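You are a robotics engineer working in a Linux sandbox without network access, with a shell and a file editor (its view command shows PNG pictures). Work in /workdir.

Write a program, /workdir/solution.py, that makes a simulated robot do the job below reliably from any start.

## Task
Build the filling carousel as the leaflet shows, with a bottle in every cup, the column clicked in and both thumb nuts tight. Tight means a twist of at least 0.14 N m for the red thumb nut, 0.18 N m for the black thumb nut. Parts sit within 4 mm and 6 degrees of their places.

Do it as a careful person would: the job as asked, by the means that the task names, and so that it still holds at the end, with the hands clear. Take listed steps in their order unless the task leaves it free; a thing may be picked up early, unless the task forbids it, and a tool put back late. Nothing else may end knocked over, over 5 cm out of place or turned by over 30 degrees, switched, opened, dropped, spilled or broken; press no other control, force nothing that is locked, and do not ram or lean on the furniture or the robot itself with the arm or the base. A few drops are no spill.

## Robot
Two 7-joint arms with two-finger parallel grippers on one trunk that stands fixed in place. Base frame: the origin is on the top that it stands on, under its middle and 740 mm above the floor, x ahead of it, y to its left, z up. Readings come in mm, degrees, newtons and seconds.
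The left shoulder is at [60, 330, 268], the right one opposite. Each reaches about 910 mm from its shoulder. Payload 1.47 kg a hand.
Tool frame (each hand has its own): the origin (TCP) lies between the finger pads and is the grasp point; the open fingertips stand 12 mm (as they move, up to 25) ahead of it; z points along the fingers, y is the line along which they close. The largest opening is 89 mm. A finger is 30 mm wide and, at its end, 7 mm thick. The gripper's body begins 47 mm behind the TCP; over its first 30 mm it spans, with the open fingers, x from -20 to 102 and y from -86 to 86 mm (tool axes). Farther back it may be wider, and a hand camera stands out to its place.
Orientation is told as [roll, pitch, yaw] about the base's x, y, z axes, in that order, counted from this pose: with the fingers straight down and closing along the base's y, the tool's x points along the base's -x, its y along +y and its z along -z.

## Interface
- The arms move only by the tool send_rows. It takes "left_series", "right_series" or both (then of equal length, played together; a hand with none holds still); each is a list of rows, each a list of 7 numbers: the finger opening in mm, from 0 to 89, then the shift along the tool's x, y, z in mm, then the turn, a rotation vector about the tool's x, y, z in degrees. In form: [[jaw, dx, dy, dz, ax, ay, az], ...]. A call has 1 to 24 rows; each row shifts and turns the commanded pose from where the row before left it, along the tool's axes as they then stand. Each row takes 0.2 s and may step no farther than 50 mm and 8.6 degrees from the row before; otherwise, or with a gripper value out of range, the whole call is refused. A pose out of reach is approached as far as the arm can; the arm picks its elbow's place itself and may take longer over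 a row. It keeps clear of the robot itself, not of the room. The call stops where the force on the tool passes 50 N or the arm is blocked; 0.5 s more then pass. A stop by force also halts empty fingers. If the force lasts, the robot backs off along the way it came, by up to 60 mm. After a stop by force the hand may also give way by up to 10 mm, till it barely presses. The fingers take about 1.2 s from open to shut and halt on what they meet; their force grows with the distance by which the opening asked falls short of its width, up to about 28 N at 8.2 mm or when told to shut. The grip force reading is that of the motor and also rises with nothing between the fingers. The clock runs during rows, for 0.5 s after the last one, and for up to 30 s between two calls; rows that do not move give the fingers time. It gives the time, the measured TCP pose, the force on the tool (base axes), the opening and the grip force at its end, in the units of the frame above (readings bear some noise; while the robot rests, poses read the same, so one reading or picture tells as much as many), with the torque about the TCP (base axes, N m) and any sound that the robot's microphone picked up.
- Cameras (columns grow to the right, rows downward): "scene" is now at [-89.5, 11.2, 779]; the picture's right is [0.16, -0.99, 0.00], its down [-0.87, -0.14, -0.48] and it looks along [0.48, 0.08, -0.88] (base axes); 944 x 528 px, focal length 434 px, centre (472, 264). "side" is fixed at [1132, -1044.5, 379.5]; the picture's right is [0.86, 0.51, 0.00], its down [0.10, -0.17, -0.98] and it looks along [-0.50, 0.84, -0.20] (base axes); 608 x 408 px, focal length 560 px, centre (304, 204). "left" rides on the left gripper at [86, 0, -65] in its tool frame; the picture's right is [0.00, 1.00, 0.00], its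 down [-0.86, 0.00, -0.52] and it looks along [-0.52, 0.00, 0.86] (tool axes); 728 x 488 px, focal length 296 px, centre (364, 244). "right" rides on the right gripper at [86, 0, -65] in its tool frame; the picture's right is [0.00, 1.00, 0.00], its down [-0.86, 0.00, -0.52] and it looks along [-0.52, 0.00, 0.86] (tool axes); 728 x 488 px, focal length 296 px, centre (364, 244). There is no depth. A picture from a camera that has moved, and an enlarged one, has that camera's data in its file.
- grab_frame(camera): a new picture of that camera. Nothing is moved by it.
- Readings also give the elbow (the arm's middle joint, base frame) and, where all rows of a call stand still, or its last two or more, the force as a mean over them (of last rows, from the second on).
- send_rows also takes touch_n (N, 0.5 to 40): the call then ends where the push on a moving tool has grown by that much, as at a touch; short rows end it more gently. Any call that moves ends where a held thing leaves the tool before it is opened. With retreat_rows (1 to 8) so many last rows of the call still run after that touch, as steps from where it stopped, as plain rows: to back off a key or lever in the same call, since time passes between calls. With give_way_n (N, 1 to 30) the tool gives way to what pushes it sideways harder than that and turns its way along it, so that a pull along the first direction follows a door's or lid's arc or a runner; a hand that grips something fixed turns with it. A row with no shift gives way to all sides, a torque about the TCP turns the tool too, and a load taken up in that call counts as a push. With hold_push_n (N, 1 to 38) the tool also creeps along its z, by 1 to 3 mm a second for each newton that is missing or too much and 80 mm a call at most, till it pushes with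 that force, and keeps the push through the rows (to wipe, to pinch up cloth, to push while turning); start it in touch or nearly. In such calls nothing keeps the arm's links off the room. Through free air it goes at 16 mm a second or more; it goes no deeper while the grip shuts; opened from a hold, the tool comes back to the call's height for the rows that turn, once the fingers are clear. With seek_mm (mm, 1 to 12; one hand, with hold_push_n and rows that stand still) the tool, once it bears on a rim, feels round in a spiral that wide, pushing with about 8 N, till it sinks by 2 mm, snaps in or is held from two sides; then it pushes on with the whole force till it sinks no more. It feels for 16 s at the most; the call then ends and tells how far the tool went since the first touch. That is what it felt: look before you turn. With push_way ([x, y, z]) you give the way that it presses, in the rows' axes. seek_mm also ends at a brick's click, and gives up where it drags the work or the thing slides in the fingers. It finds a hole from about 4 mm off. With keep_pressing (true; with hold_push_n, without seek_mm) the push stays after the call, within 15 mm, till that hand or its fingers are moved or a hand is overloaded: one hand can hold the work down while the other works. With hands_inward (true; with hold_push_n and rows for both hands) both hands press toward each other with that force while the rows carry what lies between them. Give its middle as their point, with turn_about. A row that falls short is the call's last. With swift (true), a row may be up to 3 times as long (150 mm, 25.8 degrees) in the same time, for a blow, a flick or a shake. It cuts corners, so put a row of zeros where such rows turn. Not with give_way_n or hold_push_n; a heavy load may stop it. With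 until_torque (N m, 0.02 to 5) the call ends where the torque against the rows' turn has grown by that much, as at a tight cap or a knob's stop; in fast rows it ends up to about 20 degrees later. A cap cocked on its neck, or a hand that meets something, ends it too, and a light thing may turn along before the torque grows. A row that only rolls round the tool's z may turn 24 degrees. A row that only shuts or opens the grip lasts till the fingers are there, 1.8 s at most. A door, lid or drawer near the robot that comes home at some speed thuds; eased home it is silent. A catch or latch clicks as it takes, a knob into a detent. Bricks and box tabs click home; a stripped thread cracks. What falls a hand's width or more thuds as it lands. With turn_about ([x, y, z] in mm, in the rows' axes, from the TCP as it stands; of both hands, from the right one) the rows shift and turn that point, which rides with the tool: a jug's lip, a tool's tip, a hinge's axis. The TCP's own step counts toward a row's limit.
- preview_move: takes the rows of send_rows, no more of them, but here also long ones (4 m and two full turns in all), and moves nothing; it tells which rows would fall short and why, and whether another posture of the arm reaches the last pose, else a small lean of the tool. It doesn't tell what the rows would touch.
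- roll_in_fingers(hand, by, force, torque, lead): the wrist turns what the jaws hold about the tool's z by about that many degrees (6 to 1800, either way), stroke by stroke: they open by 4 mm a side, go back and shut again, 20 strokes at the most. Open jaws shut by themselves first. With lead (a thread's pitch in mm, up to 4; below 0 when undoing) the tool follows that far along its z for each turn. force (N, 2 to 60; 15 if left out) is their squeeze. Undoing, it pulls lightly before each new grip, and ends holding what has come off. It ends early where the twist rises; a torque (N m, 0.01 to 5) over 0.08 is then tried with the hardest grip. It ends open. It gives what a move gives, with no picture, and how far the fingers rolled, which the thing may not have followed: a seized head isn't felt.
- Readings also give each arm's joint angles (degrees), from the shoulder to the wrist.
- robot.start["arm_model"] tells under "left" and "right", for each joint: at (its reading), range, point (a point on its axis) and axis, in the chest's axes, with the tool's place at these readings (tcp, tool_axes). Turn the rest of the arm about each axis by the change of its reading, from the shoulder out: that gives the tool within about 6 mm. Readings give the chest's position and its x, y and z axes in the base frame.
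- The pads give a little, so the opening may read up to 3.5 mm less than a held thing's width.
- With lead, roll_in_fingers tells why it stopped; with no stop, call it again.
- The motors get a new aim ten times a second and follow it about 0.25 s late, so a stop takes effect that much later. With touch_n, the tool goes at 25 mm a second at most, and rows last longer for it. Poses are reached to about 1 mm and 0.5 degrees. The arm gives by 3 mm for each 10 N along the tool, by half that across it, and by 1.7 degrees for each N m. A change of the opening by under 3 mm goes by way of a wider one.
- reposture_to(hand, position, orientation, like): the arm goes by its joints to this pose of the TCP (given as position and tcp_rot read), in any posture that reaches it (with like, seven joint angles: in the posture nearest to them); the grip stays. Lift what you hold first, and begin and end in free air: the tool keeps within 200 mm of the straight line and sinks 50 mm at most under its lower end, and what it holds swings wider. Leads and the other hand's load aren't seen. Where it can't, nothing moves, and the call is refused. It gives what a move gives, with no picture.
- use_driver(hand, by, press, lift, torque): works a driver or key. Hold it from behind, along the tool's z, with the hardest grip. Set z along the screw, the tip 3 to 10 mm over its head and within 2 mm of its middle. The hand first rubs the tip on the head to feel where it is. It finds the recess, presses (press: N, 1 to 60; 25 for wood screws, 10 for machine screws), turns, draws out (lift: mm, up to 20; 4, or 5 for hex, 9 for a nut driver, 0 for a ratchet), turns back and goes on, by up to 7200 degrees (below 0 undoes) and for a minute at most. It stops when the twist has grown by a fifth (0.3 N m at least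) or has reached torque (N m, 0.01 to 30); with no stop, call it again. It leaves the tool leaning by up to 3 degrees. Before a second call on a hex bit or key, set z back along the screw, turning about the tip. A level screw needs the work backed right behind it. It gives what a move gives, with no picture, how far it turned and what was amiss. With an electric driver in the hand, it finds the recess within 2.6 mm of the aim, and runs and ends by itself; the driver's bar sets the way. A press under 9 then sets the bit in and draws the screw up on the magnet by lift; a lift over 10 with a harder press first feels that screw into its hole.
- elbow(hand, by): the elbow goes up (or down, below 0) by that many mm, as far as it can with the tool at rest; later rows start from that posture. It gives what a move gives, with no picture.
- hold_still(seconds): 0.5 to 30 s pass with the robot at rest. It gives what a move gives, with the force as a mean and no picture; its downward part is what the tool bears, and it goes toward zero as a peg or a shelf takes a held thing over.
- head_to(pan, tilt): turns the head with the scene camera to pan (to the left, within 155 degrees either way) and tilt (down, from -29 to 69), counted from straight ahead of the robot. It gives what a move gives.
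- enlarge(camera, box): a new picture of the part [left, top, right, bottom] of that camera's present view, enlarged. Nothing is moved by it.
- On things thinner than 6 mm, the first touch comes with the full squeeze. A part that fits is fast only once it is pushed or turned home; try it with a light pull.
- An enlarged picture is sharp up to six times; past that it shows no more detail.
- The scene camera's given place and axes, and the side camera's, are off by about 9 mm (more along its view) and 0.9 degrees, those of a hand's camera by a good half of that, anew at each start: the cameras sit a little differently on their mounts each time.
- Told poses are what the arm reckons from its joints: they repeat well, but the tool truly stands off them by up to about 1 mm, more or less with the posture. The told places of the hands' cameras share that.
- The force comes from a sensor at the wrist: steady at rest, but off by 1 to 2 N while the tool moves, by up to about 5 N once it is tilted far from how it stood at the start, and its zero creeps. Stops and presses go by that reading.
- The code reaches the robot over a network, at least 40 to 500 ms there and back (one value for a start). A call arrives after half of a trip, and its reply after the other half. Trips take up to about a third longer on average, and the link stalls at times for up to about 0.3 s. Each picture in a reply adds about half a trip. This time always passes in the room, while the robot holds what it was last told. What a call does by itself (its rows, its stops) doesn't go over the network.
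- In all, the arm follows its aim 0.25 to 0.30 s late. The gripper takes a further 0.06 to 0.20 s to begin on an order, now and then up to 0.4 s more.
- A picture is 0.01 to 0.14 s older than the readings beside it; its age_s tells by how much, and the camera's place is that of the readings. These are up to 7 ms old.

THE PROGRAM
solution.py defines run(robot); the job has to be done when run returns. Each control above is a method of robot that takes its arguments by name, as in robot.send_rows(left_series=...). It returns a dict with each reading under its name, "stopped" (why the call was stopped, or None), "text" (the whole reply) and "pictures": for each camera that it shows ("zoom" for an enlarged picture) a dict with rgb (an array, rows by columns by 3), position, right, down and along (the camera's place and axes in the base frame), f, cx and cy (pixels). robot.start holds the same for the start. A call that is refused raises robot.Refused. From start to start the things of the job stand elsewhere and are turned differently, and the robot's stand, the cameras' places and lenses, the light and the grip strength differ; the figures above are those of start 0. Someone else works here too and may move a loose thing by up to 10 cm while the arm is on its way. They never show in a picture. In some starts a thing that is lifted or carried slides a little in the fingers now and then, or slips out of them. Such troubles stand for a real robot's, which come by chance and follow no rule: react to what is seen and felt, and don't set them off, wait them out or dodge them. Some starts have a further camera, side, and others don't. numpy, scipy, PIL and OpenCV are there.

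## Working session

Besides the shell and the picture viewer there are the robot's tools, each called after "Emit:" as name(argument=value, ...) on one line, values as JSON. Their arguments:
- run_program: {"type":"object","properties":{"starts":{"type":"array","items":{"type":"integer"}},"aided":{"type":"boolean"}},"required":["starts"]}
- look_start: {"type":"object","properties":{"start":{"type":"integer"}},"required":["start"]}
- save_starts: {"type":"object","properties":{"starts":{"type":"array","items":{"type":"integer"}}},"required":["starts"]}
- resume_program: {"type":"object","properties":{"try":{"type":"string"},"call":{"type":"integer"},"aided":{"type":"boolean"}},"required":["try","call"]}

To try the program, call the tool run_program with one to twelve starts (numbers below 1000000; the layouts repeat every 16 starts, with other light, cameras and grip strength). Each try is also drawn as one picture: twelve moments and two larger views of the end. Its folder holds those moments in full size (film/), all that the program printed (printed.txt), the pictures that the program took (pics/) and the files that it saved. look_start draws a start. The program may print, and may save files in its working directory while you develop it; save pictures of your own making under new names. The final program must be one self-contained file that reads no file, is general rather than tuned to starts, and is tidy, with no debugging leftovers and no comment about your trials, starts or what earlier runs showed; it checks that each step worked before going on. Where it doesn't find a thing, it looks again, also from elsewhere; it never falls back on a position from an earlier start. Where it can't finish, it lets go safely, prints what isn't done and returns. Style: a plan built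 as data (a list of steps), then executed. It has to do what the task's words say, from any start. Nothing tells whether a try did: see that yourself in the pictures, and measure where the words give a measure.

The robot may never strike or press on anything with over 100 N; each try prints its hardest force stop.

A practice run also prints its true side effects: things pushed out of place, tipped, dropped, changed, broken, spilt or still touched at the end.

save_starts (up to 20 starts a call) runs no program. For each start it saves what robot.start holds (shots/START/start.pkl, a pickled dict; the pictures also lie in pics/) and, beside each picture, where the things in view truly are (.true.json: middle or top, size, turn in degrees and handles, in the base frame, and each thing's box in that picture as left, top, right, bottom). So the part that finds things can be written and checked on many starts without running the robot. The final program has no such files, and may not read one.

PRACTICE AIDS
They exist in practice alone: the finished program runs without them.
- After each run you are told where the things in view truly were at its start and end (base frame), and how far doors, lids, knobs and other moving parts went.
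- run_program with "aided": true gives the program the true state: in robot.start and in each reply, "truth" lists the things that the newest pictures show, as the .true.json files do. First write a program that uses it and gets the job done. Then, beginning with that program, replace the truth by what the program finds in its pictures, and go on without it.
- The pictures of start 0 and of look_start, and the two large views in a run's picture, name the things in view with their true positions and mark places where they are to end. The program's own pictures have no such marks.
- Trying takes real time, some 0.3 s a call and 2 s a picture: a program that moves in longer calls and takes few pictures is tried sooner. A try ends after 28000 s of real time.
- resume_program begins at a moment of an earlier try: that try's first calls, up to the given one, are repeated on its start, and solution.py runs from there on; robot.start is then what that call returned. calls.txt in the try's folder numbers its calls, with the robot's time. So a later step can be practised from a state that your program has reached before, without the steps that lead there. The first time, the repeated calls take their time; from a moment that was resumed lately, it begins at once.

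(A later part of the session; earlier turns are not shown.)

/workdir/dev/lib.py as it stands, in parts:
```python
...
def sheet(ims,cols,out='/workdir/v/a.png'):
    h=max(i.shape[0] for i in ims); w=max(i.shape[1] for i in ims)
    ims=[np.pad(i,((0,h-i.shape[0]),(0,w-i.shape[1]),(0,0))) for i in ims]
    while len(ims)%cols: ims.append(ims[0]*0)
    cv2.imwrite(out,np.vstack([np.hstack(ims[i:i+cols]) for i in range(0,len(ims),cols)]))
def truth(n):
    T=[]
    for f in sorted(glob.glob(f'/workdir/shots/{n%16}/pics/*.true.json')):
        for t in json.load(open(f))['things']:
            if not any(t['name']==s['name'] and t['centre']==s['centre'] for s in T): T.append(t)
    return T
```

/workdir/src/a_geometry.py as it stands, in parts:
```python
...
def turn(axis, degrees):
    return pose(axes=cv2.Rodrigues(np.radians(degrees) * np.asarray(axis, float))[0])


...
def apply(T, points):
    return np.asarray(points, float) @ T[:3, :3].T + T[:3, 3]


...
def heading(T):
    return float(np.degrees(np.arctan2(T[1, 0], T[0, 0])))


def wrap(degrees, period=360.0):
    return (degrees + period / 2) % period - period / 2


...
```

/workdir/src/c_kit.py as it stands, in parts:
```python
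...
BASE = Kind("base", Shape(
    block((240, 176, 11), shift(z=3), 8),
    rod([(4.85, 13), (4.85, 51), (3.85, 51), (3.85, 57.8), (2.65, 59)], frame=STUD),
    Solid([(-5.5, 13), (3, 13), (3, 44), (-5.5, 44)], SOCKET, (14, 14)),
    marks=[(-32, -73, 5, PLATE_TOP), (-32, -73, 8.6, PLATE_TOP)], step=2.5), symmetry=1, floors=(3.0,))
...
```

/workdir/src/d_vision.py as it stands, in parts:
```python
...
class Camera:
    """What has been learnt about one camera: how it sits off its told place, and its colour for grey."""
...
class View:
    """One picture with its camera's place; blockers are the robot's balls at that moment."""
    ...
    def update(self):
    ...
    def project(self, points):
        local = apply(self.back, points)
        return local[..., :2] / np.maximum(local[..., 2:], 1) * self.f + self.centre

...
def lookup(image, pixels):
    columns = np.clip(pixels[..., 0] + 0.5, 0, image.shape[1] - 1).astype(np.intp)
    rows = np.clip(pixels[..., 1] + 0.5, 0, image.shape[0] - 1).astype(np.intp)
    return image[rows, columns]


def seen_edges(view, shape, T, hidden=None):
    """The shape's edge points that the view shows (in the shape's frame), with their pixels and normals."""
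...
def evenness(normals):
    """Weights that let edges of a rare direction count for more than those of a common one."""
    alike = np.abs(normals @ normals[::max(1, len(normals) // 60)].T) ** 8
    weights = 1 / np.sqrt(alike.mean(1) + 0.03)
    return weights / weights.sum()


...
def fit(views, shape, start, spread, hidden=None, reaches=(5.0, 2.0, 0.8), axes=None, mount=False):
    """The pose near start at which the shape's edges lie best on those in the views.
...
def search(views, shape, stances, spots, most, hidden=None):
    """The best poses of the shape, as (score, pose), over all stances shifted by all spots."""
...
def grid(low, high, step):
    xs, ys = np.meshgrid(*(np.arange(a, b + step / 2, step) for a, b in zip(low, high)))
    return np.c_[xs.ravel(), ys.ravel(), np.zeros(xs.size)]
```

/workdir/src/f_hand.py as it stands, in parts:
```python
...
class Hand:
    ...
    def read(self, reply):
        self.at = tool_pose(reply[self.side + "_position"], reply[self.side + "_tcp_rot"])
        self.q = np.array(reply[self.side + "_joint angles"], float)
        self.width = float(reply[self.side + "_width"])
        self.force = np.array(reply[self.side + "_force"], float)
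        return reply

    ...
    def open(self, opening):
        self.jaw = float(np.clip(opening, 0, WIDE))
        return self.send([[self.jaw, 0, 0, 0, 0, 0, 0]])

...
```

Emit:
run_program(starts=[2,3,4,5,6,7,8])

```text
start 2: the program ran to its end; ended at 87 s after 59 calls; force stops 0; side effects: none; picture: runs/011_start2/film.png
truly, at the start (base frame, mm): carousel base middle [416.0, 29.0, 30.0], turned 97.0 degrees; thrust ring middle [376.0, -328.0, 16.0], turned 90.0 degrees; turntable middle [552.0, -321.0, 27.0], turned -81.0 degrees; index pin middle [594.0, -101.0, 22.0], turned -169.0 degrees; ruled bottle middle [362.0, 223.0, 44.0], turned -11.0 degrees; ruled bottle middle [602.0, 171.0, 40.0], turned 119.0 degrees; ruled bottle middle [339.0, 379.0, 44.0], turned 154.0 degrees; ruled bottle middle [393.0, 462.0, 40.0], turned -136.0 degrees; ruled bottle middle [203.0, 481.0, 40.0], turned -172.0 degrees; ruled bottle middle [218.0, 304.0, 40.0], turned -95.0 degrees; spacer tube middle [587.0, -45.0, 35.0], turned -169.0 degrees; funnel arm middle [556.0, 79.0, 15.0], turned -92.0 degrees; collar funnel middle [440.0, 188.0, 21.0], turned 144.0 degrees; strainer middle [557.0, 380.0, 14.0], turned -11.0 degrees; dust lid middle [482.0, 404.0, 17.0], turned 30.0 degrees; square column middle [307.0, -248.0, 22.0], turned 118.0 degrees
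truly, at the end (base frame, mm): carousel base middle [416.0, 29.0, 30.0], turned 97.0 degrees; thrust ring middle [376.0, -328.0, 16.0], turned 90.0 degrees; turntable middle [552.0, -321.0, 27.0], turned -81.0 degrees; index pin middle [594.0, -101.0, 22.0], turned -169.0 degrees; ruled bottle middle [362.0, 223.0, 44.0], turned -11.0 degrees; ruled bottle middle [602.0, 171.0, 40.0], turned 119.0 degrees; ruled bottle middle [339.0, 379.0, 44.0], turned 154.0 degrees; ruled bottle middle [393.0, 462.0, 40.0], turned -136.0 degrees; ruled bottle middle [203.0, 481.0, 40.0], turned -172.0 degrees; ruled bottle middle [218.0, 304.0, 40.0], turned -95.0 degrees; spacer tube middle [587.0, -45.0, 35.0], turned -169.0 degrees; funnel arm middle [556.0, 79.0, 15.0], turned -92.0 degrees; collar funnel middle [440.0, 188.0, 21.0], turned 144.0 degrees; strainer middle [557.0, 380.0, 14.0], turned -11.0 degrees; dust lid middle [482.0, 404.0, 17.0], turned 30.0 degrees; square column middle [307.0, -248.0, 22.0], turned 118.0 degrees
leaflet [253.22873773  60.21939736   0.59230044]
cpu 0.8952894900000001 29

start 3: the program ran to its end; ended at 76 s after 59 calls; force stops 0; side effects: none; picture: runs/011_start3/film.png
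truly, at the start (base frame, mm): carousel base middle [415.0, 38.0, 30.0], turned 90.0 degrees; thrust ring middle [370.0, -327.0, 16.0], turned 90.0 degrees; turntable middle [510.0, -357.0, 27.0], turned -86.0 degrees; index pin middle [393.0, -401.0, 22.0], turned -11.0 degrees; ruled bottle middle [350.0, 542.0, 40.0], turned 43.0 degrees; ruled bottle middle [346.0, 374.0, 44.0], turned -20.0 degrees; ruled bottle middle [177.0, 335.0, 40.0], turned -92.0 degrees; ruled bottle middle [332.0, 251.0, 44.0], turned 133.0 degrees; ruled bottle middle [196.0, 277.0, 40.0], turned 175.0 degrees; ruled bottle middle [568.0, 117.0, 40.0], turned -122.0 degrees; spacer tube middle [585.0, -45.0, 35.0], turned -139.0 degrees; funnel arm middle [549.0, 448.0, 26.0], turned 149.0 degrees; collar funnel middle [455.0, 243.0, 35.0], turned 90.0 degrees; strainer middle [532.0, 317.0, 13.0], turned -13.0 degrees; dust lid middle [439.0, 504.0, 13.0], turned -75.0 degrees; square column middle [300.0, -247.0, 22.0], turned 70.0 degrees
truly, at the end (base frame, mm): carousel base middle [415.0, 38.0, 30.0], turned 90.0 degrees; thrust ring middle [370.0, -327.0, 16.0], turned 90.0 degrees; turntable middle [510.0, -357.0, 27.0], turned -86.0 degrees; index pin middle [393.0, -401.0, 22.0], turned -11.0 degrees; ruled bottle middle [350.0, 542.0, 40.0], turned 43.0 degrees; ruled bottle middle [346.0, 374.0, 44.0], turned -20.0 degrees; ruled bottle middle [177.0, 335.0, 40.0], turned -92.0 degrees; ruled bottle middle [332.0, 251.0, 44.0], turned 133.0 degrees; ruled bottle middle [196.0, 277.0, 40.0], turned 175.0 degrees; ruled bottle middle [568.0, 117.0, 40.0], turned -122.0 degrees; spacer tube middle [585.0, -45.0, 35.0], turned -139.0 degrees; funnel arm middle [549.0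, 448.0, 26.0], turned 149.0 degrees; collar funnel middle [455.0, 243.0, 35.0], turned 90.0 degrees; strainer middle [532.0, 317.0, 13.0], turned -13.0 degrees; dust lid middle [439.0, 504.0, 13.0], turned -75.0 degrees; square column middle [300.0, -247.0, 22.0], turned 70.0 degrees
leaflet [254.17962199  20.96324169   0.40871689]
cpu 0.9594974500000001 29

start 4: the program ran to its end; ended at 69 s after 59 calls; force stops 0; side effects: none; picture: runs/011_start4/film.png
truly, at the start (base frame, mm): carousel base middle [415.0, 38.0, 30.0], turned 90.0 degrees; thrust ring middle [390.0, -336.0, 16.0], turned 88.0 degrees; turntable middle [546.0, -295.0, 27.0], turned 156.0 degrees; index pin middle [574.0, -45.0, 22.0], turned 66.0 degrees; ruled bottle middle [212.0, 361.0, 40.0], turned -86.0 degrees; ruled bottle middle [207.0, 429.0, 40.0], turned 134.0 degrees; ruled bottle middle [286.0, 328.0, 44.0], turned -77.0 degrees; ruled bottle middle [464.0, 390.0, 44.0], turned 29.0 degrees; ruled bottle middle [627.0, 357.0, 40.0], turned 42.0 degrees; ruled bottle middle [376.0, 525.0, 40.0], turned 122.0 degrees; spacer tube middle [294.0, 35.0, 35.0], turned -130.0 degrees; funnel arm middle [562.0, 113.0, 15.0], turned -43.0 degrees; collar funnel middle [541.0, 248.0, 33.0], turned 105.0 degrees; strainer middle [574.0, 18.0, 9.0], turned -14.0 degrees; dust lid middle [473.0, 500.0, 13.0], turned 3.0 degrees; square column middle [322.0, -254.0, 22.0], turned -76.0 degrees
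truly, at the end (base frame, mm): carousel base middle [415.0, 38.0, 30.0], turned 90.0 degrees; thrust ring middle [390.0, -336.0, 16.0], turned 88.0 degrees; turntable middle [546.0, -295.0, 27.0], turned 156.0 degrees; index pin middle [574.0, -45.0, 22.0], turned 66.0 degrees; ruled bottle middle [212.0, 361.0, 40.0], turned -86.0 degrees; ruled bottle middle [207.0, 429.0, 40.0], turned 134.0 degrees; ruled bottle middle [286.0, 328.0, 44.0], turned -77.0 degrees; ruled bottle middle [464.0, 390.0, 44.0], turned 29.0 degrees; ruled bottle middle [627.0, 357.0, 40.0], turned 42.0 degrees; ruled bottle middle [376.0, 525.0, 40.0], turned 122.0 degrees; spacer tube middle [294.0, 35.0, 35.0], turned -130.0 degrees; funnel arm middle [562.0, 113.0, 15.0], turned -43.0 degrees; collar funnel middle [541.0, 248.0, 33.0], turned 105.0 degrees; strainer middle [574.0, 18.0, 9.0], turned -14.0 degrees; dust lid middle [473.0, 500.0, 13.0], turned 3.0 degrees; square column middle [322.0, -254.0, 22.0], turned -76.0 degrees
leaflet [271.37252352  38.44163957   0.64585846]
cpu 1.02907766 29

start 5: the program ran to its end; ended at 89 s after 59 calls; force stops 0; side effects: none; picture: runs/011_start5/film.png
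truly, at the start (base frame, mm): carousel base middle [377.0, 51.0, 30.0], turned 86.0 degrees; thrust ring middle [382.0, -348.0, 16.0], turned 91.0 degrees; turntable middle [511.0, -295.0, 27.0], turned 91.0 degrees; index pin middle [445.0, -176.0, 26.0], turned -81.0 degrees; ruled bottle middle [472.0, 307.0, 44.0], turned -176.0 degrees; ruled bottle middle [185.0, 449.0, 40.0], turned 5.0 degrees; ruled bottle middle [327.0, 402.0, 44.0], turned -11.0 degrees; ruled bottle middle [565.0, 45.0, 40.0], turned 29.0 degrees; ruled bottle middle [402.0, 365.0, 44.0], turned 1.0 degrees; ruled bottle middle [463.0, 385.0, 44.0], turned -40.0 degrees; spacer tube middle [541.0, -13.0, 35.0], turned 46.0 degrees; funnel arm middle [567.0, 346.0, 27.0], turned -70.0 degrees; collar funnel middle [280.0, 329.0, 33.0], turned -80.0 degrees; strainer middle [473.0, 522.0, 9.0], turned -34.0 degrees; dust lid middle [341.0, 499.0, 13.0], turned 29.0 degrees; square column middle [311.0, -269.0, 22.0], turned -60.0 degrees
truly, at the end (base frame, mm): carousel base middle [377.0, 51.0, 30.0], turned 86.0 degrees; thrust ring middle [382.0, -348.0, 16.0], turned 91.0 degrees; turntable middle [511.0, -295.0, 27.0], turned 91.0 degrees; index pin middle [445.0, -176.0, 26.0], turned -81.0 degrees; ruled bottle middle [472.0, 307.0, 44.0], turned -176.0 degrees; ruled bottle middle [185.0, 449.0, 40.0], turned 5.0 degrees; ruled bottle middle [327.0, 402.0, 44.0], turned -11.0 degrees; ruled bottle middle [565.0, 45.0, 40.0], turned 29.0 degrees; ruled bottle middle [402.0, 365.0, 44.0], turned 1.0 degrees; ruled bottle middle [463.0, 385.0, 44.0], turned -40.0 degrees; spacer tube middle [541.0, -13.0, 35.0], turned 46.0 degrees; funnel arm middle [567.0, 346.0, 27.0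], turned -70.0 degrees; collar funnel middle [280.0, 329.0, 33.0], turned -80.0 degrees; strainer middle [473.0, 522.0, 9.0], turned -34.0 degrees; dust lid middle [341.0, 499.0, 13.0], turned 29.0 degrees; square column middle [311.0, -269.0, 22.0], turned -60.0 degrees
leaflet [262.16819501  24.57619173   0.59307896]
cpu 0.8938443600000001 29

start 6: the program ran to its end; ended at 77 s after 59 calls; force stops 0; side effects: none; picture: runs/011_start6/film.png
truly, at the start (base frame, mm): carousel base middle [478.0, 54.0, 30.0], turned 179.0 degrees; thrust ring middle [370.0, -327.0, 16.0], turned 90.0 degrees; turntable middle [531.0, -290.0, 27.0], turned -149.0 degrees; index pin middle [483.0, -105.0, 22.0], turned 163.0 degrees; ruled bottle middle [332.0, 382.0, 44.0], turned -103.0 degrees; ruled bottle middle [326.0, 308.0, 44.0], turned -101.0 degrees; ruled bottle middle [552.0, 383.0, 44.0], turned 109.0 degrees; ruled bottle middle [196.0, 466.0, 40.0], turned -48.0 degrees; ruled bottle middle [460.0, 309.0, 44.0], turned -72.0 degrees; ruled bottle middle [197.0, 345.0, 40.0], turned -93.0 degrees; spacer tube middle [453.0, -63.0, 35.0], turned -2.0 degrees; funnel arm middle [519.0, 244.0, 23.0], turned 82.0 degrees; collar funnel middle [599.0, 244.0, 29.0], turned 24.0 degrees; strainer middle [343.0, 534.0, 9.0], turned 34.0 degrees; dust lid middle [443.0, 408.0, 17.0], turned 109.0 degrees; square column middle [300.0, -247.0, 22.0], turned -77.0 degrees
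truly, at the end (base frame, mm): carousel base middle [478.0, 54.0, 30.0], turned 179.0 degrees; thrust ring middle [370.0, -327.0, 16.0], turned 90.0 degrees; turntable middle [531.0, -290.0, 27.0], turned -149.0 degrees; index pin middle [483.0, -105.0, 22.0], turned 163.0 degrees; ruled bottle middle [332.0, 382.0, 44.0], turned -103.0 degrees; ruled bottle middle [326.0, 308.0, 44.0], turned -101.0 degrees; ruled bottle middle [552.0, 383.0, 44.0], turned 109.0 degrees; ruled bottle middle [196.0, 466.0, 40.0], turned -48.0 degrees; ruled bottle middle [460.0, 309.0, 44.0], turned -72.0 degrees; ruled bottle middle [197.0, 345.0, 40.0], turned -93.0 degrees; spacer tube middle [453.0, -63.0, 35.0], turned -2.0 degrees; funnel arm middle [519.0, 244.0, 23.0], turned 82.0 degrees; collar funnel middle [599.0, 244.0, 29.0], turned 24.0 degrees; strainer middle [343.0, 534.0, 9.0], turned 34.0 degrees; dust lid middle [443.0, 408.0, 17.0], turned 109.0 degrees; square column middle [300.0, -247.0, 22.0], turned -77.0 degrees
leaflet [262.2587662   49.73972531   1.53987394]
cpu 0.93892371 29

start 7: the program ran to its end; ended at 99 s after 63 calls; force stops 0; side effects: none; picture: runs/011_start7/film.png
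truly, at the start (base frame, mm): carousel base middle [392.0, 52.0, 30.0], turned 90.0 degrees; thrust ring middle [370.0, -327.0, 16.0], turned 90.0 degrees; turntable middle [524.0, -286.0, 27.0], turned -18.0 degrees; index pin middle [369.0, -104.0, 22.0], turned -58.0 degrees; ruled bottle middle [188.0, 402.0, 40.0], turned 154.0 degrees; ruled bottle middle [537.0, 402.0, 44.0], turned -69.0 degrees; ruled bottle middle [436.0, 306.0, 44.0], turned -158.0 degrees; ruled bottle middle [490.0, 485.0, 40.0], turned -22.0 degrees; ruled bottle middle [613.0, 352.0, 40.0], turned 83.0 degrees; ruled bottle middle [406.0, 243.0, 44.0], turned 17.0 degrees; spacer tube middle [339.0, -255.0, 39.0], turned -94.0 degrees; funnel arm middle [574.0, 5.0, 15.0], turned 84.0 degrees; collar funnel middle [336.0, 523.0, 29.0], turned -99.0 degrees; strainer middle [235.0, 314.0, 9.0], turned 148.0 degrees; dust lid middle [554.0, 239.0, 17.0], turned 167.0 degrees; square column middle [300.0, -247.0, 22.0], turned -48.0 degrees
truly, at the end (base frame, mm): carousel base middle [392.0, 52.0, 30.0], turned 90.0 degrees; thrust ring middle [370.0, -327.0, 16.0], turned 90.0 degrees; turntable middle [524.0, -286.0, 27.0], turned -18.0 degrees; index pin middle [369.0, -104.0, 22.0], turned -58.0 degrees; ruled bottle middle [188.0, 402.0, 40.0], turned 154.0 degrees; ruled bottle middle [537.0, 402.0, 44.0], turned -69.0 degrees; ruled bottle middle [436.0, 306.0, 44.0], turned -158.0 degrees; ruled bottle middle [490.0, 485.0, 40.0], turned -22.0 degrees; ruled bottle middle [613.0, 352.0, 40.0], turned 83.0 degrees; ruled bottle middle [406.0, 243.0, 44.0], turned 17.0 degrees; spacer tube middle [339.0, -255.0, 39.0], turned -94.0 degrees; funnel arm middle [574.0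, 5.0, 15.0], turned 84.0 degrees; collar funnel middle [336.0, 523.0, 29.0], turned -99.0 degrees; strainer middle [235.0, 314.0, 9.0], turned 148.0 degrees; dust lid middle [554.0, 239.0, 17.0], turned 167.0 degrees; square column middle [300.0, -247.0, 22.0], turned -48.0 degrees
leaflet [265.18315693  32.71442157   0.29809126]
cpu 1.194830269 29

start 8: the program ran to its end; ended at 71 s after 59 calls; force stops 0; side effects: none; picture: runs/011_start8/film.png
truly, at the start (base frame, mm): carousel base middle [393.0, 0.0, 30.0], turned 99.0 degrees; thrust ring middle [396.0, -380.0, 16.0], turned 97.0 degrees; turntable middle [512.0, -337.0, 27.0], turned -78.0 degrees; index pin middle [441.0, -187.0, 26.0], turned -171.0 degrees; ruled bottle middle [564.0, 106.0, 40.0], turned 123.0 degrees; ruled bottle middle [466.0, 244.0, 44.0], turned 106.0 degrees; ruled bottle middle [305.0, 209.0, 44.0], turned 154.0 degrees; ruled bottle middle [431.0, 505.0, 40.0], turned 43.0 degrees; ruled bottle middle [162.0, 247.0, 40.0], turned 82.0 degrees; ruled bottle middle [616.0, 255.0, 40.0], turned -83.0 degrees; spacer tube middle [557.0, 43.0, 35.0], turned -131.0 degrees; funnel arm middle [216.0, 344.0, 15.0], turned 45.0 degrees; collar funnel middle [376.0, 213.0, 33.0], turned -101.0 degrees; strainer middle [533.0, 355.0, 13.0], turned 100.0 degrees; dust lid middle [266.0, 453.0, 13.0], turned 155.0 degrees; square column middle [317.0, -308.0, 22.0], turned -41.0 degrees
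truly, at the end (base frame, mm): carousel base middle [393.0, 0.0, 30.0], turned 99.0 degrees; thrust ring middle [396.0, -380.0, 16.0], turned 97.0 degrees; turntable middle [512.0, -337.0, 27.0], turned -78.0 degrees; index pin middle [441.0, -187.0, 26.0], turned -171.0 degrees; ruled bottle middle [564.0, 106.0, 40.0], turned 123.0 degrees; ruled bottle middle [466.0, 244.0, 44.0], turned 106.0 degrees; ruled bottle middle [305.0, 209.0, 44.0], turned 154.0 degrees; ruled bottle middle [431.0, 505.0, 40.0], turned 43.0 degrees; ruled bottle middle [162.0, 247.0, 40.0], turned 82.0 degrees; ruled bottle middle [616.0, 255.0, 40.0], turned -83.0 degrees; spacer tube middle [557.0, 43.0, 35.0], turned -131.0 degrees; funnel arm middle [216.0, 344.0, 15.0], turned 45.0 degrees; collar funnel middle [376.0, 213.0, 33.0], turned -101.0 degrees; strainer middle [533.0, 355.0, 13.0], turned 100.0 degrees; dust lid middle [266.0, 453.0, 13.0], turned 155.0 degrees; square column middle [317.0, -308.0, 22.0], turned -41.0 degrees
leaflet [ 2.75994727e+02 -6.36376014e+00  2.55742094e-01]
cpu 1.1523329789999999 29
```

Emit:
run_program(starts=[9,10,11,12,13,14,15])

```text
start 9: the program ran to its end; ended at 92 s after 58 calls; force stops 0; side effects: none; picture: runs/012_start9/film.png
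truly, at the start (base frame, mm): carousel base middle [412.0, -13.0, 30.0], turned 179.0 degrees; thrust ring middle [370.0, -327.0, 16.0], turned 90.0 degrees; turntable middle [491.0, -356.0, 27.0], turned 173.0 degrees; index pin middle [590.0, -226.0, 22.0], turned -160.0 degrees; ruled bottle middle [468.0, 369.0, 44.0], turned 123.0 degrees; ruled bottle middle [395.0, 267.0, 44.0], turned 133.0 degrees; ruled bottle middle [450.0, 137.0, 40.0], turned 180.0 degrees; ruled bottle middle [581.0, 79.0, 40.0], turned 165.0 degrees; ruled bottle middle [548.0, 393.0, 44.0], turned -21.0 degrees; ruled bottle middle [483.0, 283.0, 44.0], turned 115.0 degrees; spacer tube middle [519.0, 161.0, 35.0], turned -112.0 degrees; funnel arm middle [376.0, 411.0, 24.0], turned 123.0 degrees; collar funnel middle [271.0, 523.0, 29.0], turned 134.0 degrees; strainer middle [611.0, 282.0, 9.0], turned -153.0 degrees; dust lid middle [491.0, 505.0, 13.0], turned -135.0 degrees; square column middle [300.0, -247.0, 22.0], turned 62.0 degrees
truly, at the end (base frame, mm): carousel base middle [412.0, -13.0, 30.0], turned 179.0 degrees; thrust ring middle [370.0, -327.0, 16.0], turned 90.0 degrees; turntable middle [491.0, -356.0, 27.0], turned 173.0 degrees; index pin middle [590.0, -226.0, 22.0], turned -160.0 degrees; ruled bottle middle [468.0, 369.0, 44.0], turned 123.0 degrees; ruled bottle middle [395.0, 267.0, 44.0], turned 133.0 degrees; ruled bottle middle [450.0, 137.0, 40.0], turned 180.0 degrees; ruled bottle middle [581.0, 79.0, 40.0], turned 165.0 degrees; ruled bottle middle [548.0, 393.0, 44.0], turned -21.0 degrees; ruled bottle middle [483.0, 283.0, 44.0], turned 115.0 degrees; spacer tube middle [519.0, 161.0, 35.0], turned -112.0 degrees; funnel arm middle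 [376.0, 411.0, 24.0], turned 123.0 degrees; collar funnel middle [271.0, 523.0, 29.0], turned 134.0 degrees; strainer middle [611.0, 282.0, 9.0], turned -153.0 degrees; dust lid middle [491.0, 505.0, 13.0], turned -135.0 degrees; square column middle [300.0, -247.0, 22.0], turned 62.0 degrees
leaflet [258.30187005  47.51019732   1.16933629]
cpu 0.96597418 29

start 10: the program ran to its end; ended at 71 s after 56 calls; force stops 0; side effects: none; picture: runs/012_start10/film.png
truly, at the start (base frame, mm): carousel base middle [451.0, -63.0, 30.0], turned -88.0 degrees; thrust ring middle [383.0, -439.0, 16.0], turned 85.0 degrees; turntable middle [531.0, -499.0, 26.0], turned 26.0 degrees; index pin middle [594.0, -152.0, 22.0], turned -140.0 degrees; ruled bottle middle [409.0, 132.0, 44.0], turned 43.0 degrees; ruled bottle middle [285.0, 308.0, 44.0], turned 70.0 degrees; ruled bottle middle [364.0, 387.0, 40.0], turned -26.0 degrees; ruled bottle middle [474.0, 189.0, 44.0], turned -74.0 degrees; ruled bottle middle [333.0, 136.0, 44.0], turned -106.0 degrees; ruled bottle middle [449.0, 415.0, 40.0], turned 122.0 degrees; spacer tube middle [303.0, -56.0, 35.0], turned -101.0 degrees; funnel arm middle [585.0, 219.0, 27.0], turned 136.0 degrees; collar funnel middle [357.0, 288.0, 33.0], turned 112.0 degrees; strainer middle [542.0, 311.0, 13.0], turned 35.0 degrees; dust lid middle [455.0, 305.0, 17.0], turned 90.0 degrees; square column middle [320.0, -353.0, 22.0], turned 71.0 degrees
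truly, at the end (base frame, mm): carousel base middle [451.0, -63.0, 30.0], turned -88.0 degrees; thrust ring middle [383.0, -439.0, 16.0], turned 85.0 degrees; turntable middle [531.0, -499.0, 26.0], turned 26.0 degrees; index pin middle [594.0, -152.0, 22.0], turned -140.0 degrees; ruled bottle middle [409.0, 132.0, 44.0], turned 43.0 degrees; ruled bottle middle [285.0, 308.0, 44.0], turned 70.0 degrees; ruled bottle middle [364.0, 387.0, 40.0], turned -26.0 degrees; ruled bottle middle [474.0, 189.0, 44.0], turned -74.0 degrees; ruled bottle middle [333.0, 136.0, 44.0], turned -106.0 degrees; ruled bottle middle [449.0, 415.0, 40.0], turned 122.0 degrees; spacer tube middle [303.0, -56.0, 35.0], turned -101.0 degrees; funnel arm middle [585.0, 219.0, 27.0], turned 136.0 degrees; collar funnel middle [357.0, 288.0, 33.0], turned 112.0 degrees; strainer middle [542.0, 311.0, 13.0], turned 35.0 degrees; dust lid middle [455.0, 305.0, 17.0], turned 90.0 degrees; square column middle [320.0, -353.0, 22.0], turned 71.0 degrees
leaflet [273.91012331 -52.7831492    0.85079272]
cpu 0.84359838 29

start 11: the program ran to its end; ended at 74 s after 59 calls; force stops 0; side effects: none; picture: runs/012_start11/film.png
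truly, at the start (base frame, mm): carousel base middle [377.0, 53.0, 30.0], turned 88.0 degrees; thrust ring middle [386.0, -287.0, 16.0], turned 89.0 degrees; turntable middle [516.0, -238.0, 27.0], turned 89.0 degrees; index pin middle [552.0, 24.0, 22.0], turned -83.0 degrees; ruled bottle middle [600.0, 137.0, 40.0], turned 139.0 degrees; ruled bottle middle [487.0, 388.0, 44.0], turned 16.0 degrees; ruled bottle middle [246.0, 282.0, 40.0], turned 75.0 degrees; ruled bottle middle [529.0, 142.0, 40.0], turned 157.0 degrees; ruled bottle middle [365.0, 305.0, 44.0], turned -139.0 degrees; ruled bottle middle [327.0, 411.0, 44.0], turned -39.0 degrees; spacer tube middle [407.0, -232.0, 39.0], turned 112.0 degrees; funnel arm middle [554.0, 295.0, 27.0], turned 165.0 degrees; collar funnel middle [379.0, 536.0, 29.0], turned -54.0 degrees; strainer middle [455.0, 323.0, 13.0], turned 90.0 degrees; dust lid middle [555.0, 510.0, 13.0], turned 108.0 degrees; square column middle [317.0, -205.0, 22.0], turned -45.0 degrees
truly, at the end (base frame, mm): carousel base middle [377.0, 53.0, 30.0], turned 88.0 degrees; thrust ring middle [386.0, -287.0, 16.0], turned 89.0 degrees; turntable middle [516.0, -238.0, 27.0], turned 89.0 degrees; index pin middle [552.0, 24.0, 22.0], turned -83.0 degrees; ruled bottle middle [600.0, 137.0, 40.0], turned 139.0 degrees; ruled bottle middle [487.0, 388.0, 44.0], turned 16.0 degrees; ruled bottle middle [246.0, 282.0, 40.0], turned 75.0 degrees; ruled bottle middle [529.0, 142.0, 40.0], turned 157.0 degrees; ruled bottle middle [365.0, 305.0, 44.0], turned -139.0 degrees; ruled bottle middle [327.0, 411.0, 44.0], turned -39.0 degrees; spacer tube middle [407.0, -232.0, 39.0], turned 112.0 degrees; funnel arm middle [554.0, 295.0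, 27.0], turned 165.0 degrees; collar funnel middle [379.0, 536.0, 29.0], turned -54.0 degrees; strainer middle [455.0, 323.0, 13.0], turned 90.0 degrees; dust lid middle [555.0, 510.0, 13.0], turned 108.0 degrees; square column middle [317.0, -205.0, 22.0], turned -45.0 degrees
leaflet [250.43362389  28.8504621   -0.28104528]
cpu 0.9573635400000001 29

start 12: the program ran to its end; ended at 91 s after 58 calls; force stops 0; side effects: none; picture: runs/012_start12/film.png
truly, at the start (base frame, mm): carousel base middle [394.0, -60.0, 30.0], turned 92.0 degrees; thrust ring middle [385.0, -427.0, 16.0], turned 92.0 degrees; turntable middle [526.0, -395.0, 27.0], turned -112.0 degrees; index pin middle [367.0, -347.0, 26.0], turned 95.0 degrees; ruled bottle middle [343.0, 412.0, 40.0], turned 172.0 degrees; ruled bottle middle [576.0, 31.0, 40.0], turned -109.0 degrees; ruled bottle middle [230.0, 301.0, 40.0], turned -93.0 degrees; ruled bottle middle [301.0, 225.0, 44.0], turned 40.0 degrees; ruled bottle middle [424.0, 299.0, 44.0], turned -177.0 degrees; ruled bottle middle [215.0, 203.0, 40.0], turned -63.0 degrees; spacer tube middle [375.0, -211.0, 35.0], turned -8.0 degrees; funnel arm middle [341.0, 136.0, 19.0], turned 165.0 degrees; collar funnel middle [455.0, 143.0, 35.0], turned 90.0 degrees; strainer middle [537.0, 304.0, 13.0], turned -117.0 degrees; dust lid middle [480.0, 407.0, 13.0], turned 113.0 degrees; square column middle [312.0, -349.0, 22.0], turned -37.0 degrees
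truly, at the end (base frame, mm): carousel base middle [394.0, -60.0, 30.0], turned 92.0 degrees; thrust ring middle [385.0, -427.0, 16.0], turned 92.0 degrees; turntable middle [526.0, -395.0, 27.0], turned -112.0 degrees; index pin middle [367.0, -347.0, 26.0], turned 95.0 degrees; ruled bottle middle [343.0, 412.0, 40.0], turned 172.0 degrees; ruled bottle middle [576.0, 31.0, 40.0], turned -109.0 degrees; ruled bottle middle [230.0, 301.0, 40.0], turned -93.0 degrees; ruled bottle middle [301.0, 225.0, 44.0], turned 40.0 degrees; ruled bottle middle [424.0, 299.0, 44.0], turned -177.0 degrees; ruled bottle middle [215.0, 203.0, 40.0], turned -63.0 degrees; spacer tube middle [375.0, -211.0, 35.0], turned -8.0 degrees; funnel arm middle [341.0, 136.0, 19.0], turned 165.0 degrees; collar funnel middle [455.0, 143.0, 35.0], turned 90.0 degrees; strainer middle [537.0, 304.0, 13.0], turned -117.0 degrees; dust lid middle [480.0, 407.0, 13.0], turned 113.0 degrees; square column middle [312.0, -349.0, 22.0], turned -37.0 degrees
leaflet [ 2.51944406e+02 -7.06316647e+01 -1.41120320e-03]
cpu 0.9751833799999999 29

start 13: the program ran to its end; ended at 81 s after 59 calls; force stops 0; side effects: none; picture: runs/012_start13/film.png
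truly, at the start (base frame, mm): carousel base middle [453.0, 34.0, 30.0], turned 93.0 degrees; thrust ring middle [379.0, -311.0, 16.0], turned 90.0 degrees; turntable middle [517.0, -321.0, 27.0], turned 75.0 degrees; index pin middle [228.0, -259.0, 22.0], turned 180.0 degrees; ruled bottle middle [211.0, 276.0, 40.0], turned 23.0 degrees; ruled bottle middle [430.0, 322.0, 44.0], turned 62.0 degrees; ruled bottle middle [442.0, 394.0, 44.0], turned 162.0 degrees; ruled bottle middle [424.0, 528.0, 40.0], turned -155.0 degrees; ruled bottle middle [257.0, 487.0, 40.0], turned -13.0 degrees; ruled bottle middle [377.0, 228.0, 44.0], turned -47.0 degrees; spacer tube middle [590.0, -40.0, 35.0], turned 7.0 degrees; funnel arm middle [555.0, 264.0, 25.0], turned 103.0 degrees; collar funnel middle [366.0, 379.0, 33.0], turned -86.0 degrees; strainer middle [170.0, 425.0, 9.0], turned 76.0 degrees; dust lid middle [510.0, 384.0, 17.0], turned -70.0 degrees; square column middle [310.0, -230.0, 22.0], turned 40.0 degrees
truly, at the end (base frame, mm): carousel base middle [453.0, 34.0, 30.0], turned 93.0 degrees; thrust ring middle [379.0, -311.0, 16.0], turned 90.0 degrees; turntable middle [517.0, -321.0, 27.0], turned 75.0 degrees; index pin middle [228.0, -259.0, 22.0], turned 180.0 degrees; ruled bottle middle [211.0, 276.0, 40.0], turned 23.0 degrees; ruled bottle middle [430.0, 322.0, 44.0], turned 62.0 degrees; ruled bottle middle [442.0, 394.0, 44.0], turned 162.0 degrees; ruled bottle middle [424.0, 528.0, 40.0], turned -155.0 degrees; ruled bottle middle [257.0, 487.0, 40.0], turned -13.0 degrees; ruled bottle middle [377.0, 228.0, 44.0], turned -47.0 degrees; spacer tube middle [590.0, -40.0, 35.0], turned 7.0 degrees; funnel arm middle [555.0, 264.0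, 25.0], turned 103.0 degrees; collar funnel middle [366.0, 379.0, 33.0], turned -86.0 degrees; strainer middle [170.0, 425.0, 9.0], turned 76.0 degrees; dust lid middle [510.0, 384.0, 17.0], turned -70.0 degrees; square column middle [310.0, -230.0, 22.0], turned 40.0 degrees
leaflet [ 2.56135735e+02  1.91486690e+01 -7.51537866e-02]
cpu 0.83035752 29

start 14: the program ran to its end; ended at 71 s after 58 calls; force stops 0; side effects: none; picture: runs/012_start14/film.png
truly, at the start (base frame, mm): carousel base middle [512.0, 10.0, 30.0], turned 85.0 degrees; thrust ring middle [370.0, -377.0, 16.0], turned 90.0 degrees; turntable middle [519.0, -402.0, 27.0], turned 84.0 degrees; index pin middle [447.0, -208.0, 26.0], turned 35.0 degrees; ruled bottle middle [318.0, 456.0, 40.0], turned -149.0 degrees; ruled bottle middle [409.0, 491.0, 40.0], turned 46.0 degrees; ruled bottle middle [476.0, 454.0, 40.0], turned -165.0 degrees; ruled bottle middle [331.0, -67.0, 40.0], turned 107.0 degrees; ruled bottle middle [423.0, 319.0, 44.0], turned -154.0 degrees; ruled bottle middle [229.0, 267.0, 40.0], turned -168.0 degrees; spacer tube middle [340.0, -122.0, 35.0], turned 119.0 degrees; funnel arm middle [566.0, 353.0, 25.0], turned -155.0 degrees; collar funnel middle [349.0, 74.0, 29.0], turned 121.0 degrees; strainer middle [448.0, 242.0, 13.0], turned -165.0 degrees; dust lid middle [351.0, 332.0, 17.0], turned 87.0 degrees; square column middle [300.0, -297.0, 22.0], turned 81.0 degrees
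truly, at the end (base frame, mm): carousel base middle [512.0, 10.0, 30.0], turned 85.0 degrees; thrust ring middle [370.0, -377.0, 16.0], turned 90.0 degrees; turntable middle [519.0, -402.0, 27.0], turned 84.0 degrees; index pin middle [447.0, -208.0, 26.0], turned 35.0 degrees; ruled bottle middle [318.0, 456.0, 40.0], turned -149.0 degrees; ruled bottle middle [409.0, 491.0, 40.0], turned 46.0 degrees; ruled bottle middle [476.0, 454.0, 40.0], turned -165.0 degrees; ruled bottle middle [331.0, -67.0, 40.0], turned 107.0 degrees; ruled bottle middle [423.0, 319.0, 44.0], turned -154.0 degrees; ruled bottle middle [229.0, 267.0, 40.0], turned -168.0 degrees; spacer tube middle [340.0, -122.0, 35.0], turned 119.0 degrees; funnel arm middle [566.0, 353.0, 25.0], turned -155.0 degrees; collar funnel middle [349.0, 74.0, 29.0], turned 121.0 degrees; strainer middle [448.0, 242.0, 13.0], turned -165.0 degrees; dust lid middle [351.0, 332.0, 17.0], turned 87.0 degrees; square column middle [300.0, -297.0, 22.0], turned 81.0 degrees
leaflet [276.64727652  -6.01349304   0.77538084]
cpu 1.0564712590000003 29

start 15: the program ran to its end; ended at 77 s after 58 calls; force stops 0; side effects: none; picture: runs/012_start15/film.png
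truly, at the start (base frame, mm): carousel base middle [388.0, 53.0, 30.0], turned 89.0 degrees; thrust ring middle [370.0, -327.0, 16.0], turned 90.0 degrees; turntable middle [533.0, -290.0, 27.0], turned 30.0 degrees; index pin middle [506.0, -29.0, 22.0], turned -180.0 degrees; ruled bottle middle [500.0, 226.0, 44.0], turned 11.0 degrees; ruled bottle middle [426.0, 504.0, 40.0], turned -8.0 degrees; ruled bottle middle [501.0, 339.0, 44.0], turned -22.0 degrees; ruled bottle middle [398.0, 336.0, 44.0], turned 122.0 degrees; ruled bottle middle [210.0, 510.0, 40.0], turned -54.0 degrees; ruled bottle middle [419.0, 228.0, 44.0], turned -60.0 degrees; spacer tube middle [111.0, -217.0, 35.0], turned -82.0 degrees; funnel arm middle [553.0, -12.0, 15.0], turned 82.0 degrees; collar funnel middle [536.0, 142.0, 29.0], turned 109.0 degrees; strainer middle [616.0, 260.0, 9.0], turned -178.0 degrees; dust lid middle [437.0, 405.0, 17.0], turned 90.0 degrees; square column middle [300.0, -247.0, 22.0], turned -73.0 degrees
truly, at the end (base frame, mm): carousel base middle [388.0, 53.0, 30.0], turned 89.0 degrees; thrust ring middle [370.0, -327.0, 16.0], turned 90.0 degrees; turntable middle [533.0, -290.0, 27.0], turned 30.0 degrees; index pin middle [506.0, -29.0, 22.0], turned -180.0 degrees; ruled bottle middle [500.0, 226.0, 44.0], turned 11.0 degrees; ruled bottle middle [426.0, 504.0, 40.0], turned -8.0 degrees; ruled bottle middle [501.0, 339.0, 44.0], turned -22.0 degrees; ruled bottle middle [398.0, 336.0, 44.0], turned 122.0 degrees; ruled bottle middle [210.0, 510.0, 40.0], turned -54.0 degrees; ruled bottle middle [419.0, 228.0, 44.0], turned -60.0 degrees; spacer tube middle [111.0, -217.0, 35.0], turned -82.0 degrees; funnel arm middle [553.0, -12.0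, 15.0], turned 82.0 degrees; collar funnel middle [536.0, 142.0, 29.0], turned 109.0 degrees; strainer middle [616.0, 260.0, 9.0], turned -178.0 degrees; dust lid middle [437.0, 405.0, 17.0], turned 90.0 degrees; square column middle [300.0, -247.0, 22.0], turned -73.0 degrees
leaflet [274.06533813  46.9107652   -0.54772121]
cpu 0.9344634889999999 29
```

```bash
df -h /workdir | tail -1; du -sh /workdir/runs
```

```text
/dev/vda        252G  2.5G   79G   4% /
988M	/workdir/runs
```

```bash
cd /workdir && mkdir -p data && for n in $(seq 0 15); do mv $(ls runs/01[012]_start$n/survey.pkl) data/s$n.pkl; done; cat >> src/d_vision.py <<'E'


def agreement(views, shape, T, hidden=None):
    """How well the shape's edges are borne out at T (about 0 by chance, 1 at best), and in how many whole views."""
    total = weight = seen = 0.0
    for view in views:
        points, pixels, normals, whole = seen_edges(view, shape, T, hidden)
        if len(points) >= max(8, 0.15 * whole):
            scale = float(view.scale(apply(T, shape.middle)))
            slack = max(0.5, 0.3 * scale)
            doubled = (normals @ (1, 1j)) ** 2
            found = np.max([(lookup(view.field, pixels + k * slack * normals) * doubled.conj()).real for k in (-1, 0, 1)], axis=0)
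            share = len(points) / whole * min(scale, 1.5)
            total, weight, seen = total + share * (found @ evenness(normals)), weight + share, seen + len(points) / whole
    return total / (weight + 0.1), seen
E
cat > src/g_find.py <<'E'


# ---------------------------------------------------------------- finding things

def calibrate(views):
    """Finds the base in views from several sides and, by it, how their camera sits; gives its pose and agreement."""
    camera, shape, tries = views[0].camera, BASE.shape, []
    stances = [turn(Z, yaw) for yaw in range(0, 180, 4)]
    for view in views:
        for _, T in search([view], shape, stances, grid((300, -200), (600, 200), 5), 1):
            camera.mount = np.zeros(6)
            for each in views:
                each.update()
            T = fit(views, shape, T, (20, 20, 0, 0, 0, 5), reaches=(16, 10, 6, 3), mount=True)
            T = max((T, T @ turn(Z, 180)), key=lambda T: agreement(views, shape, T)[0])
            T = fit(views, shape, T, (20, 20, 0, 0, 0, 5), reaches=(4, 2, 1, 1), mount=True)
            tries.append((agreement(views, shape, T)[0], T, camera.mount))
        for each in views:
            camera.mount = np.zeros(6)
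            each.update()
    score, T, camera.mount = max(tries, key=lambda found: found[0])
    for view in views:
        view.update()
    print([round(t[0],2) for t in tries])
    return T, score
E
cat >> dev/lib.py <<'E'
def load(n,mounts=True):
    d=pickle.load(open(f'/workdir/data/s{n}.pkl','rb')); cams={k:Camera(k) for k in('left','right','scene')}
    if mounts:
        m=pickle.load(open('/workdir/data/mounts.pkl','rb'))[n]
        for k in('left','right'): cams[k].mount=m[k][0]
        d['base']=m['right'][1]
    vs=[]
    for side,tag,p,b in d.pop('pics'):
        v=View(p,cams[side],b); v.tag=tag; v.side=side; vs.append(v)
    return vs,d
E
cat > dev/v2.py <<'E'
exec(open('/workdir/dev/lib.py').read())
out={}
for n in range(16):
    vs,d=load(n,False); tb=[t for t in truth(n) if 'base' in t['name']][0]; out[n]={}
    for side in('left','right'):
        t=time.time(); V=[v for v in vs if v.side==side and v.tag=='base']
        T,s=calibrate(V); out[n][side]=(V[0].camera.mount,T)
        print(n,side[0],T[:2,3]-tb['centre'][:2],round(wrap(heading(T)-tb['yaw']),1),round(s,2),V[0].camera.mount,round(time.time()-t,1))
pickle.dump(out,open('/workdir/data/mounts.pkl','wb'))
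E
OMP_NUM_THREADS=1 python3 dev/v2.py | sed 's/np.float64//g' | paste - - 
```

```text
[(0.89), (0.89), (0.89), (0.89)]	0 l [1.05 0.84] -0.5 0.89 [-1.51  3.04 -4.   -0.46 -0.04  0.47] 5.6
[(0.87), (0.87), (0.87), (0.87)]	0 r [ 0.2  -0.54] 0.1 0.87 [-3.51  4.33  0.85 -0.13  0.48  0.34] 4.8
[(0.82), (0.82), (0.82), (0.82)]	1 l [0.22 0.34] -0.3 0.82 [-1.92  1.18  4.16  0.25  0.06  0.76] 4.6
[(0.85), (0.85), (0.28), (0.37)]	1 r [-0.24 -0.57] 0.3 0.85 [ -2.67   2.13 -12.42   0.09   0.31  -0.14] 4.7
[(0.86), (0.86), (0.86), (0.86)]	2 l [1.28 0.53] -0.5 0.86 [ -0.43  -0.88 -11.16   0.54   0.01   0.1 ] 4.7
[(0.86), (0.86), (0.86), (0.86)]	2 r [1.53 0.45] -0.5 0.86 [-1.61 -5.59 -7.74 -0.6  -0.07  0.14] 4.8
[(0.22), (0.89), (0.89), (0.89)]	3 l [-0.2  -0.87] 0.2 0.89 [ 0.63  3.95 14.33 -0.13  0.02  0.22] 4.5
[(0.86), (0.86), (0.86), (0.86)]	3 r [-0.84 -2.06] -0.4 0.86 [-0.94  0.32 -7.11 -0.19 -0.33  0.1 ] 4.8
[(0.85), (0.85), (0.85), (0.85)]	4 l [-0.14 -0.52] -0.6 0.85 [-5.54  2.45 -5.16 -0.01 -0.22 -0.  ] 4.9
[(0.84), (0.84), (0.84), (0.84)]	4 r [-1.11 -1.63] 0.9 0.84 [-1.14  4.46  1.36 -0.51  0.26  0.13] 4.8
[(0.88), (0.88), (0.88), (0.88)]	5 l [-0.63  0.89] -0.3 0.88 [-0.56  2.16 -6.94 -0.12  0.07  0.48] 4.7
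[(0.83), (0.83), (0.83), (0.83)]	5 r [0.82 0.98] -0.5 0.83 [-2.22 -3.41  2.84 -0.19 -0.31  0.02] 4.7
[(0.26), (0.88), (0.88), (0.88)]	6 l [-0.02 -0.23] 0.4 0.88 [-1.44 -5.34  5.11 -0.8  -0.09  0.07] 4.8
[(0.85), (0.85), (0.27), (0.85)]	6 r [0.3  0.66] 0.2 0.85 [-1.2  -6.66  5.16 -0.14  0.34  0.17] 4.7
[(0.84), (0.84), (0.84), (0.84)]	7 l [1.11 0.32] -0.0 0.84 [ 1.06  3.78 -2.29  0.25 -0.26 -0.29] 4.5
[(0.89), (0.89), (0.4), (0.89)]	7 r [1.13 0.44] -0.2 0.89 [-0.62  6.86 10.87 -0.75 -0.2   0.1 ] 4.5
[(0.9), (0.9), (0.9), (0.9)]	8 l [ 0.16 -0.14] 0.3 0.9 [-2.07 -0.43 -0.15 -0.13 -0.4   0.21] 4.6
[(0.87), (0.87), (0.87), (0.87)]	8 r [-0.55 -0.87] 0.4 0.87 [ 0.58  2.91 -4.01 -0.15  0.14 -0.09] 4.8
[(0.78), (0.78), (0.3), (0.78)]	9 l [-0.25  0.18] 0.2 0.78 [ 1.31 -3.1  -3.41 -0.27 -0.03 -0.34] 5.0
[(0.85), (0.85), (0.85), (0.85)]	9 r [0.31 1.22] 0.6 0.85 [-1.13 -3.73  1.    0.1   0.12  0.05] 4.9
[(0.87), (0.87), (0.38), (0.87)]	10 l [1.15 1.29] 0.4 0.87 [ 0.45  0.55  1.11 -0.08  0.11 -0.09] 4.7
[(0.4), (0.89), (0.89), (0.89)]	10 r [0.46 0.18] 0.5 0.89 [ 1.34  0.26 -2.79 -0.24  0.06 -0.35] 4.9
[(0.36), (0.83), (0.83), (0.83)]	11 l [1.79 0.55] -0.2 0.83 [-0.51  1.45  2.32 -0.35  0.15  0.09] 5.0
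[(0.85), (0.85), (0.85), (0.85)]	11 r [0.81 0.5 ] 0.1 0.85 [-2.68 -1.56  0.6   0.29 -0.09 -0.01] 4.9
[(0.88), (0.88), (0.88), (0.88)]	12 l [ 0.56 -0.14] 0.2 0.88 [-4.25 -2.89 -3.42 -0.35 -0.18  0.03] 5.0
[(0.87), (0.87), (0.87), (0.87)]	12 r [-0.42  0.34] -0.4 0.87 [ 1.95  0.01 -7.47 -0.04 -0.28 -0.01] 4.9
[(0.84), (0.84), (0.84), (0.84)]	13 l [-0.4   1.04] -0.1 0.84 [-1.08  5.58  1.61  0.14  0.25  0.23] 5.3
[(0.84), (0.84), (0.84), (0.84)]	13 r [0.1 0.6] -0.2 0.84 [ 1.84  6.34  5.09  0.18 -0.02  0.1 ] 5.5
[(0.87), (0.87), (0.87), (0.87)]	14 l [-0.16  0.5 ] -0.3 0.87 [ 0.98 -2.84 -4.5  -0.52  0.17  0.06] 5.5
[(0.84), (0.84), (0.84), (0.84)]	14 r [-0.05  1.73] -0.2 0.84 [-0.98  0.25 -0.83 -0.22 -0.01 -0.02] 4.8
[(0.91), (0.91), (0.91), (0.91)]	15 l [0.73 0.86] -0.0 0.91 [ 0.43  1.13 -0.23 -0.38 -0.1   0.22] 5.0
[(0.85), (0.85), (0.85), (0.85)]	15 r [1.02 1.03] -0.6 0.85 [-1.34 -0.85  3.99 -0.2   0.02  0.32] 5.1
```

```bash
cd /workdir && cat >> dev/lib.py <<'E'
def rect(v,z,c,half,k=6,T=np.eye(4),grid=10):
    xs=np.arange(-half[0]*k,half[0]*k)/k+c[0]; ys=-np.arange(-half[1]*k,half[1]*k)/k+c[1]
    G=np.stack([*np.meshgrid(xs,ys),np.full((len(ys),len(xs)),z)],-1)
    im=cv2.remap(v.rgb[...,::-1].copy(),v.project(apply(T,G)).astype(np.float32),None,cv2.INTER_CUBIC)
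    if grid:
      for g in range(int(np.ceil(xs[0]/grid))*grid,int(xs[-1])+1,grid):
        x=int(round((g-xs[0])*k)); im[::6,x:x+1]=(0,0,255); cv2.putText(im,str(g),(x+1,10),0,0.35,(0,255,255),1)
      for g in range(int(np.ceil(ys[-1]/grid))*grid,int(ys[0])+1,grid):
        y=int(round((ys[0]-g)*k)); im[y:y+1,::6]=(0,0,255); cv2.putText(im,str(g),(0,y-1),0,0.35,(0,255,255),1)
    return im
E
cat > dev/v3.py <<'E'
exec(open('/workdir/dev/lib.py').read())
vs,d=load(9); Z_=[v for v in vs if v.tag=='zoom']
vs0,d=load(6); Z0=[v for v in vs0 if v.tag=='zoom']
ims=[rect(Z_[6],12,(425,-260),(180,140),2,grid=20),rect(Z_[7],12,(425,-260),(180,140),2,grid=20),rect(Z0[1],12,(425,320),(180,140),2,grid=20),rect(Z_[2],12,(425,320),(180,140),2,grid=20)]
vs,d=load(0); P=[v for v in vs if v.tag=='pin']
ims+=[cv2.resize(v.rgb[::-1,::-1,::-1],None,fx=.7,fy=.7) for v in P]
sheet(ims,2)
E
OMP_NUM_THREADS=1 python3 dev/v3.py
```

```text
(no output)
```

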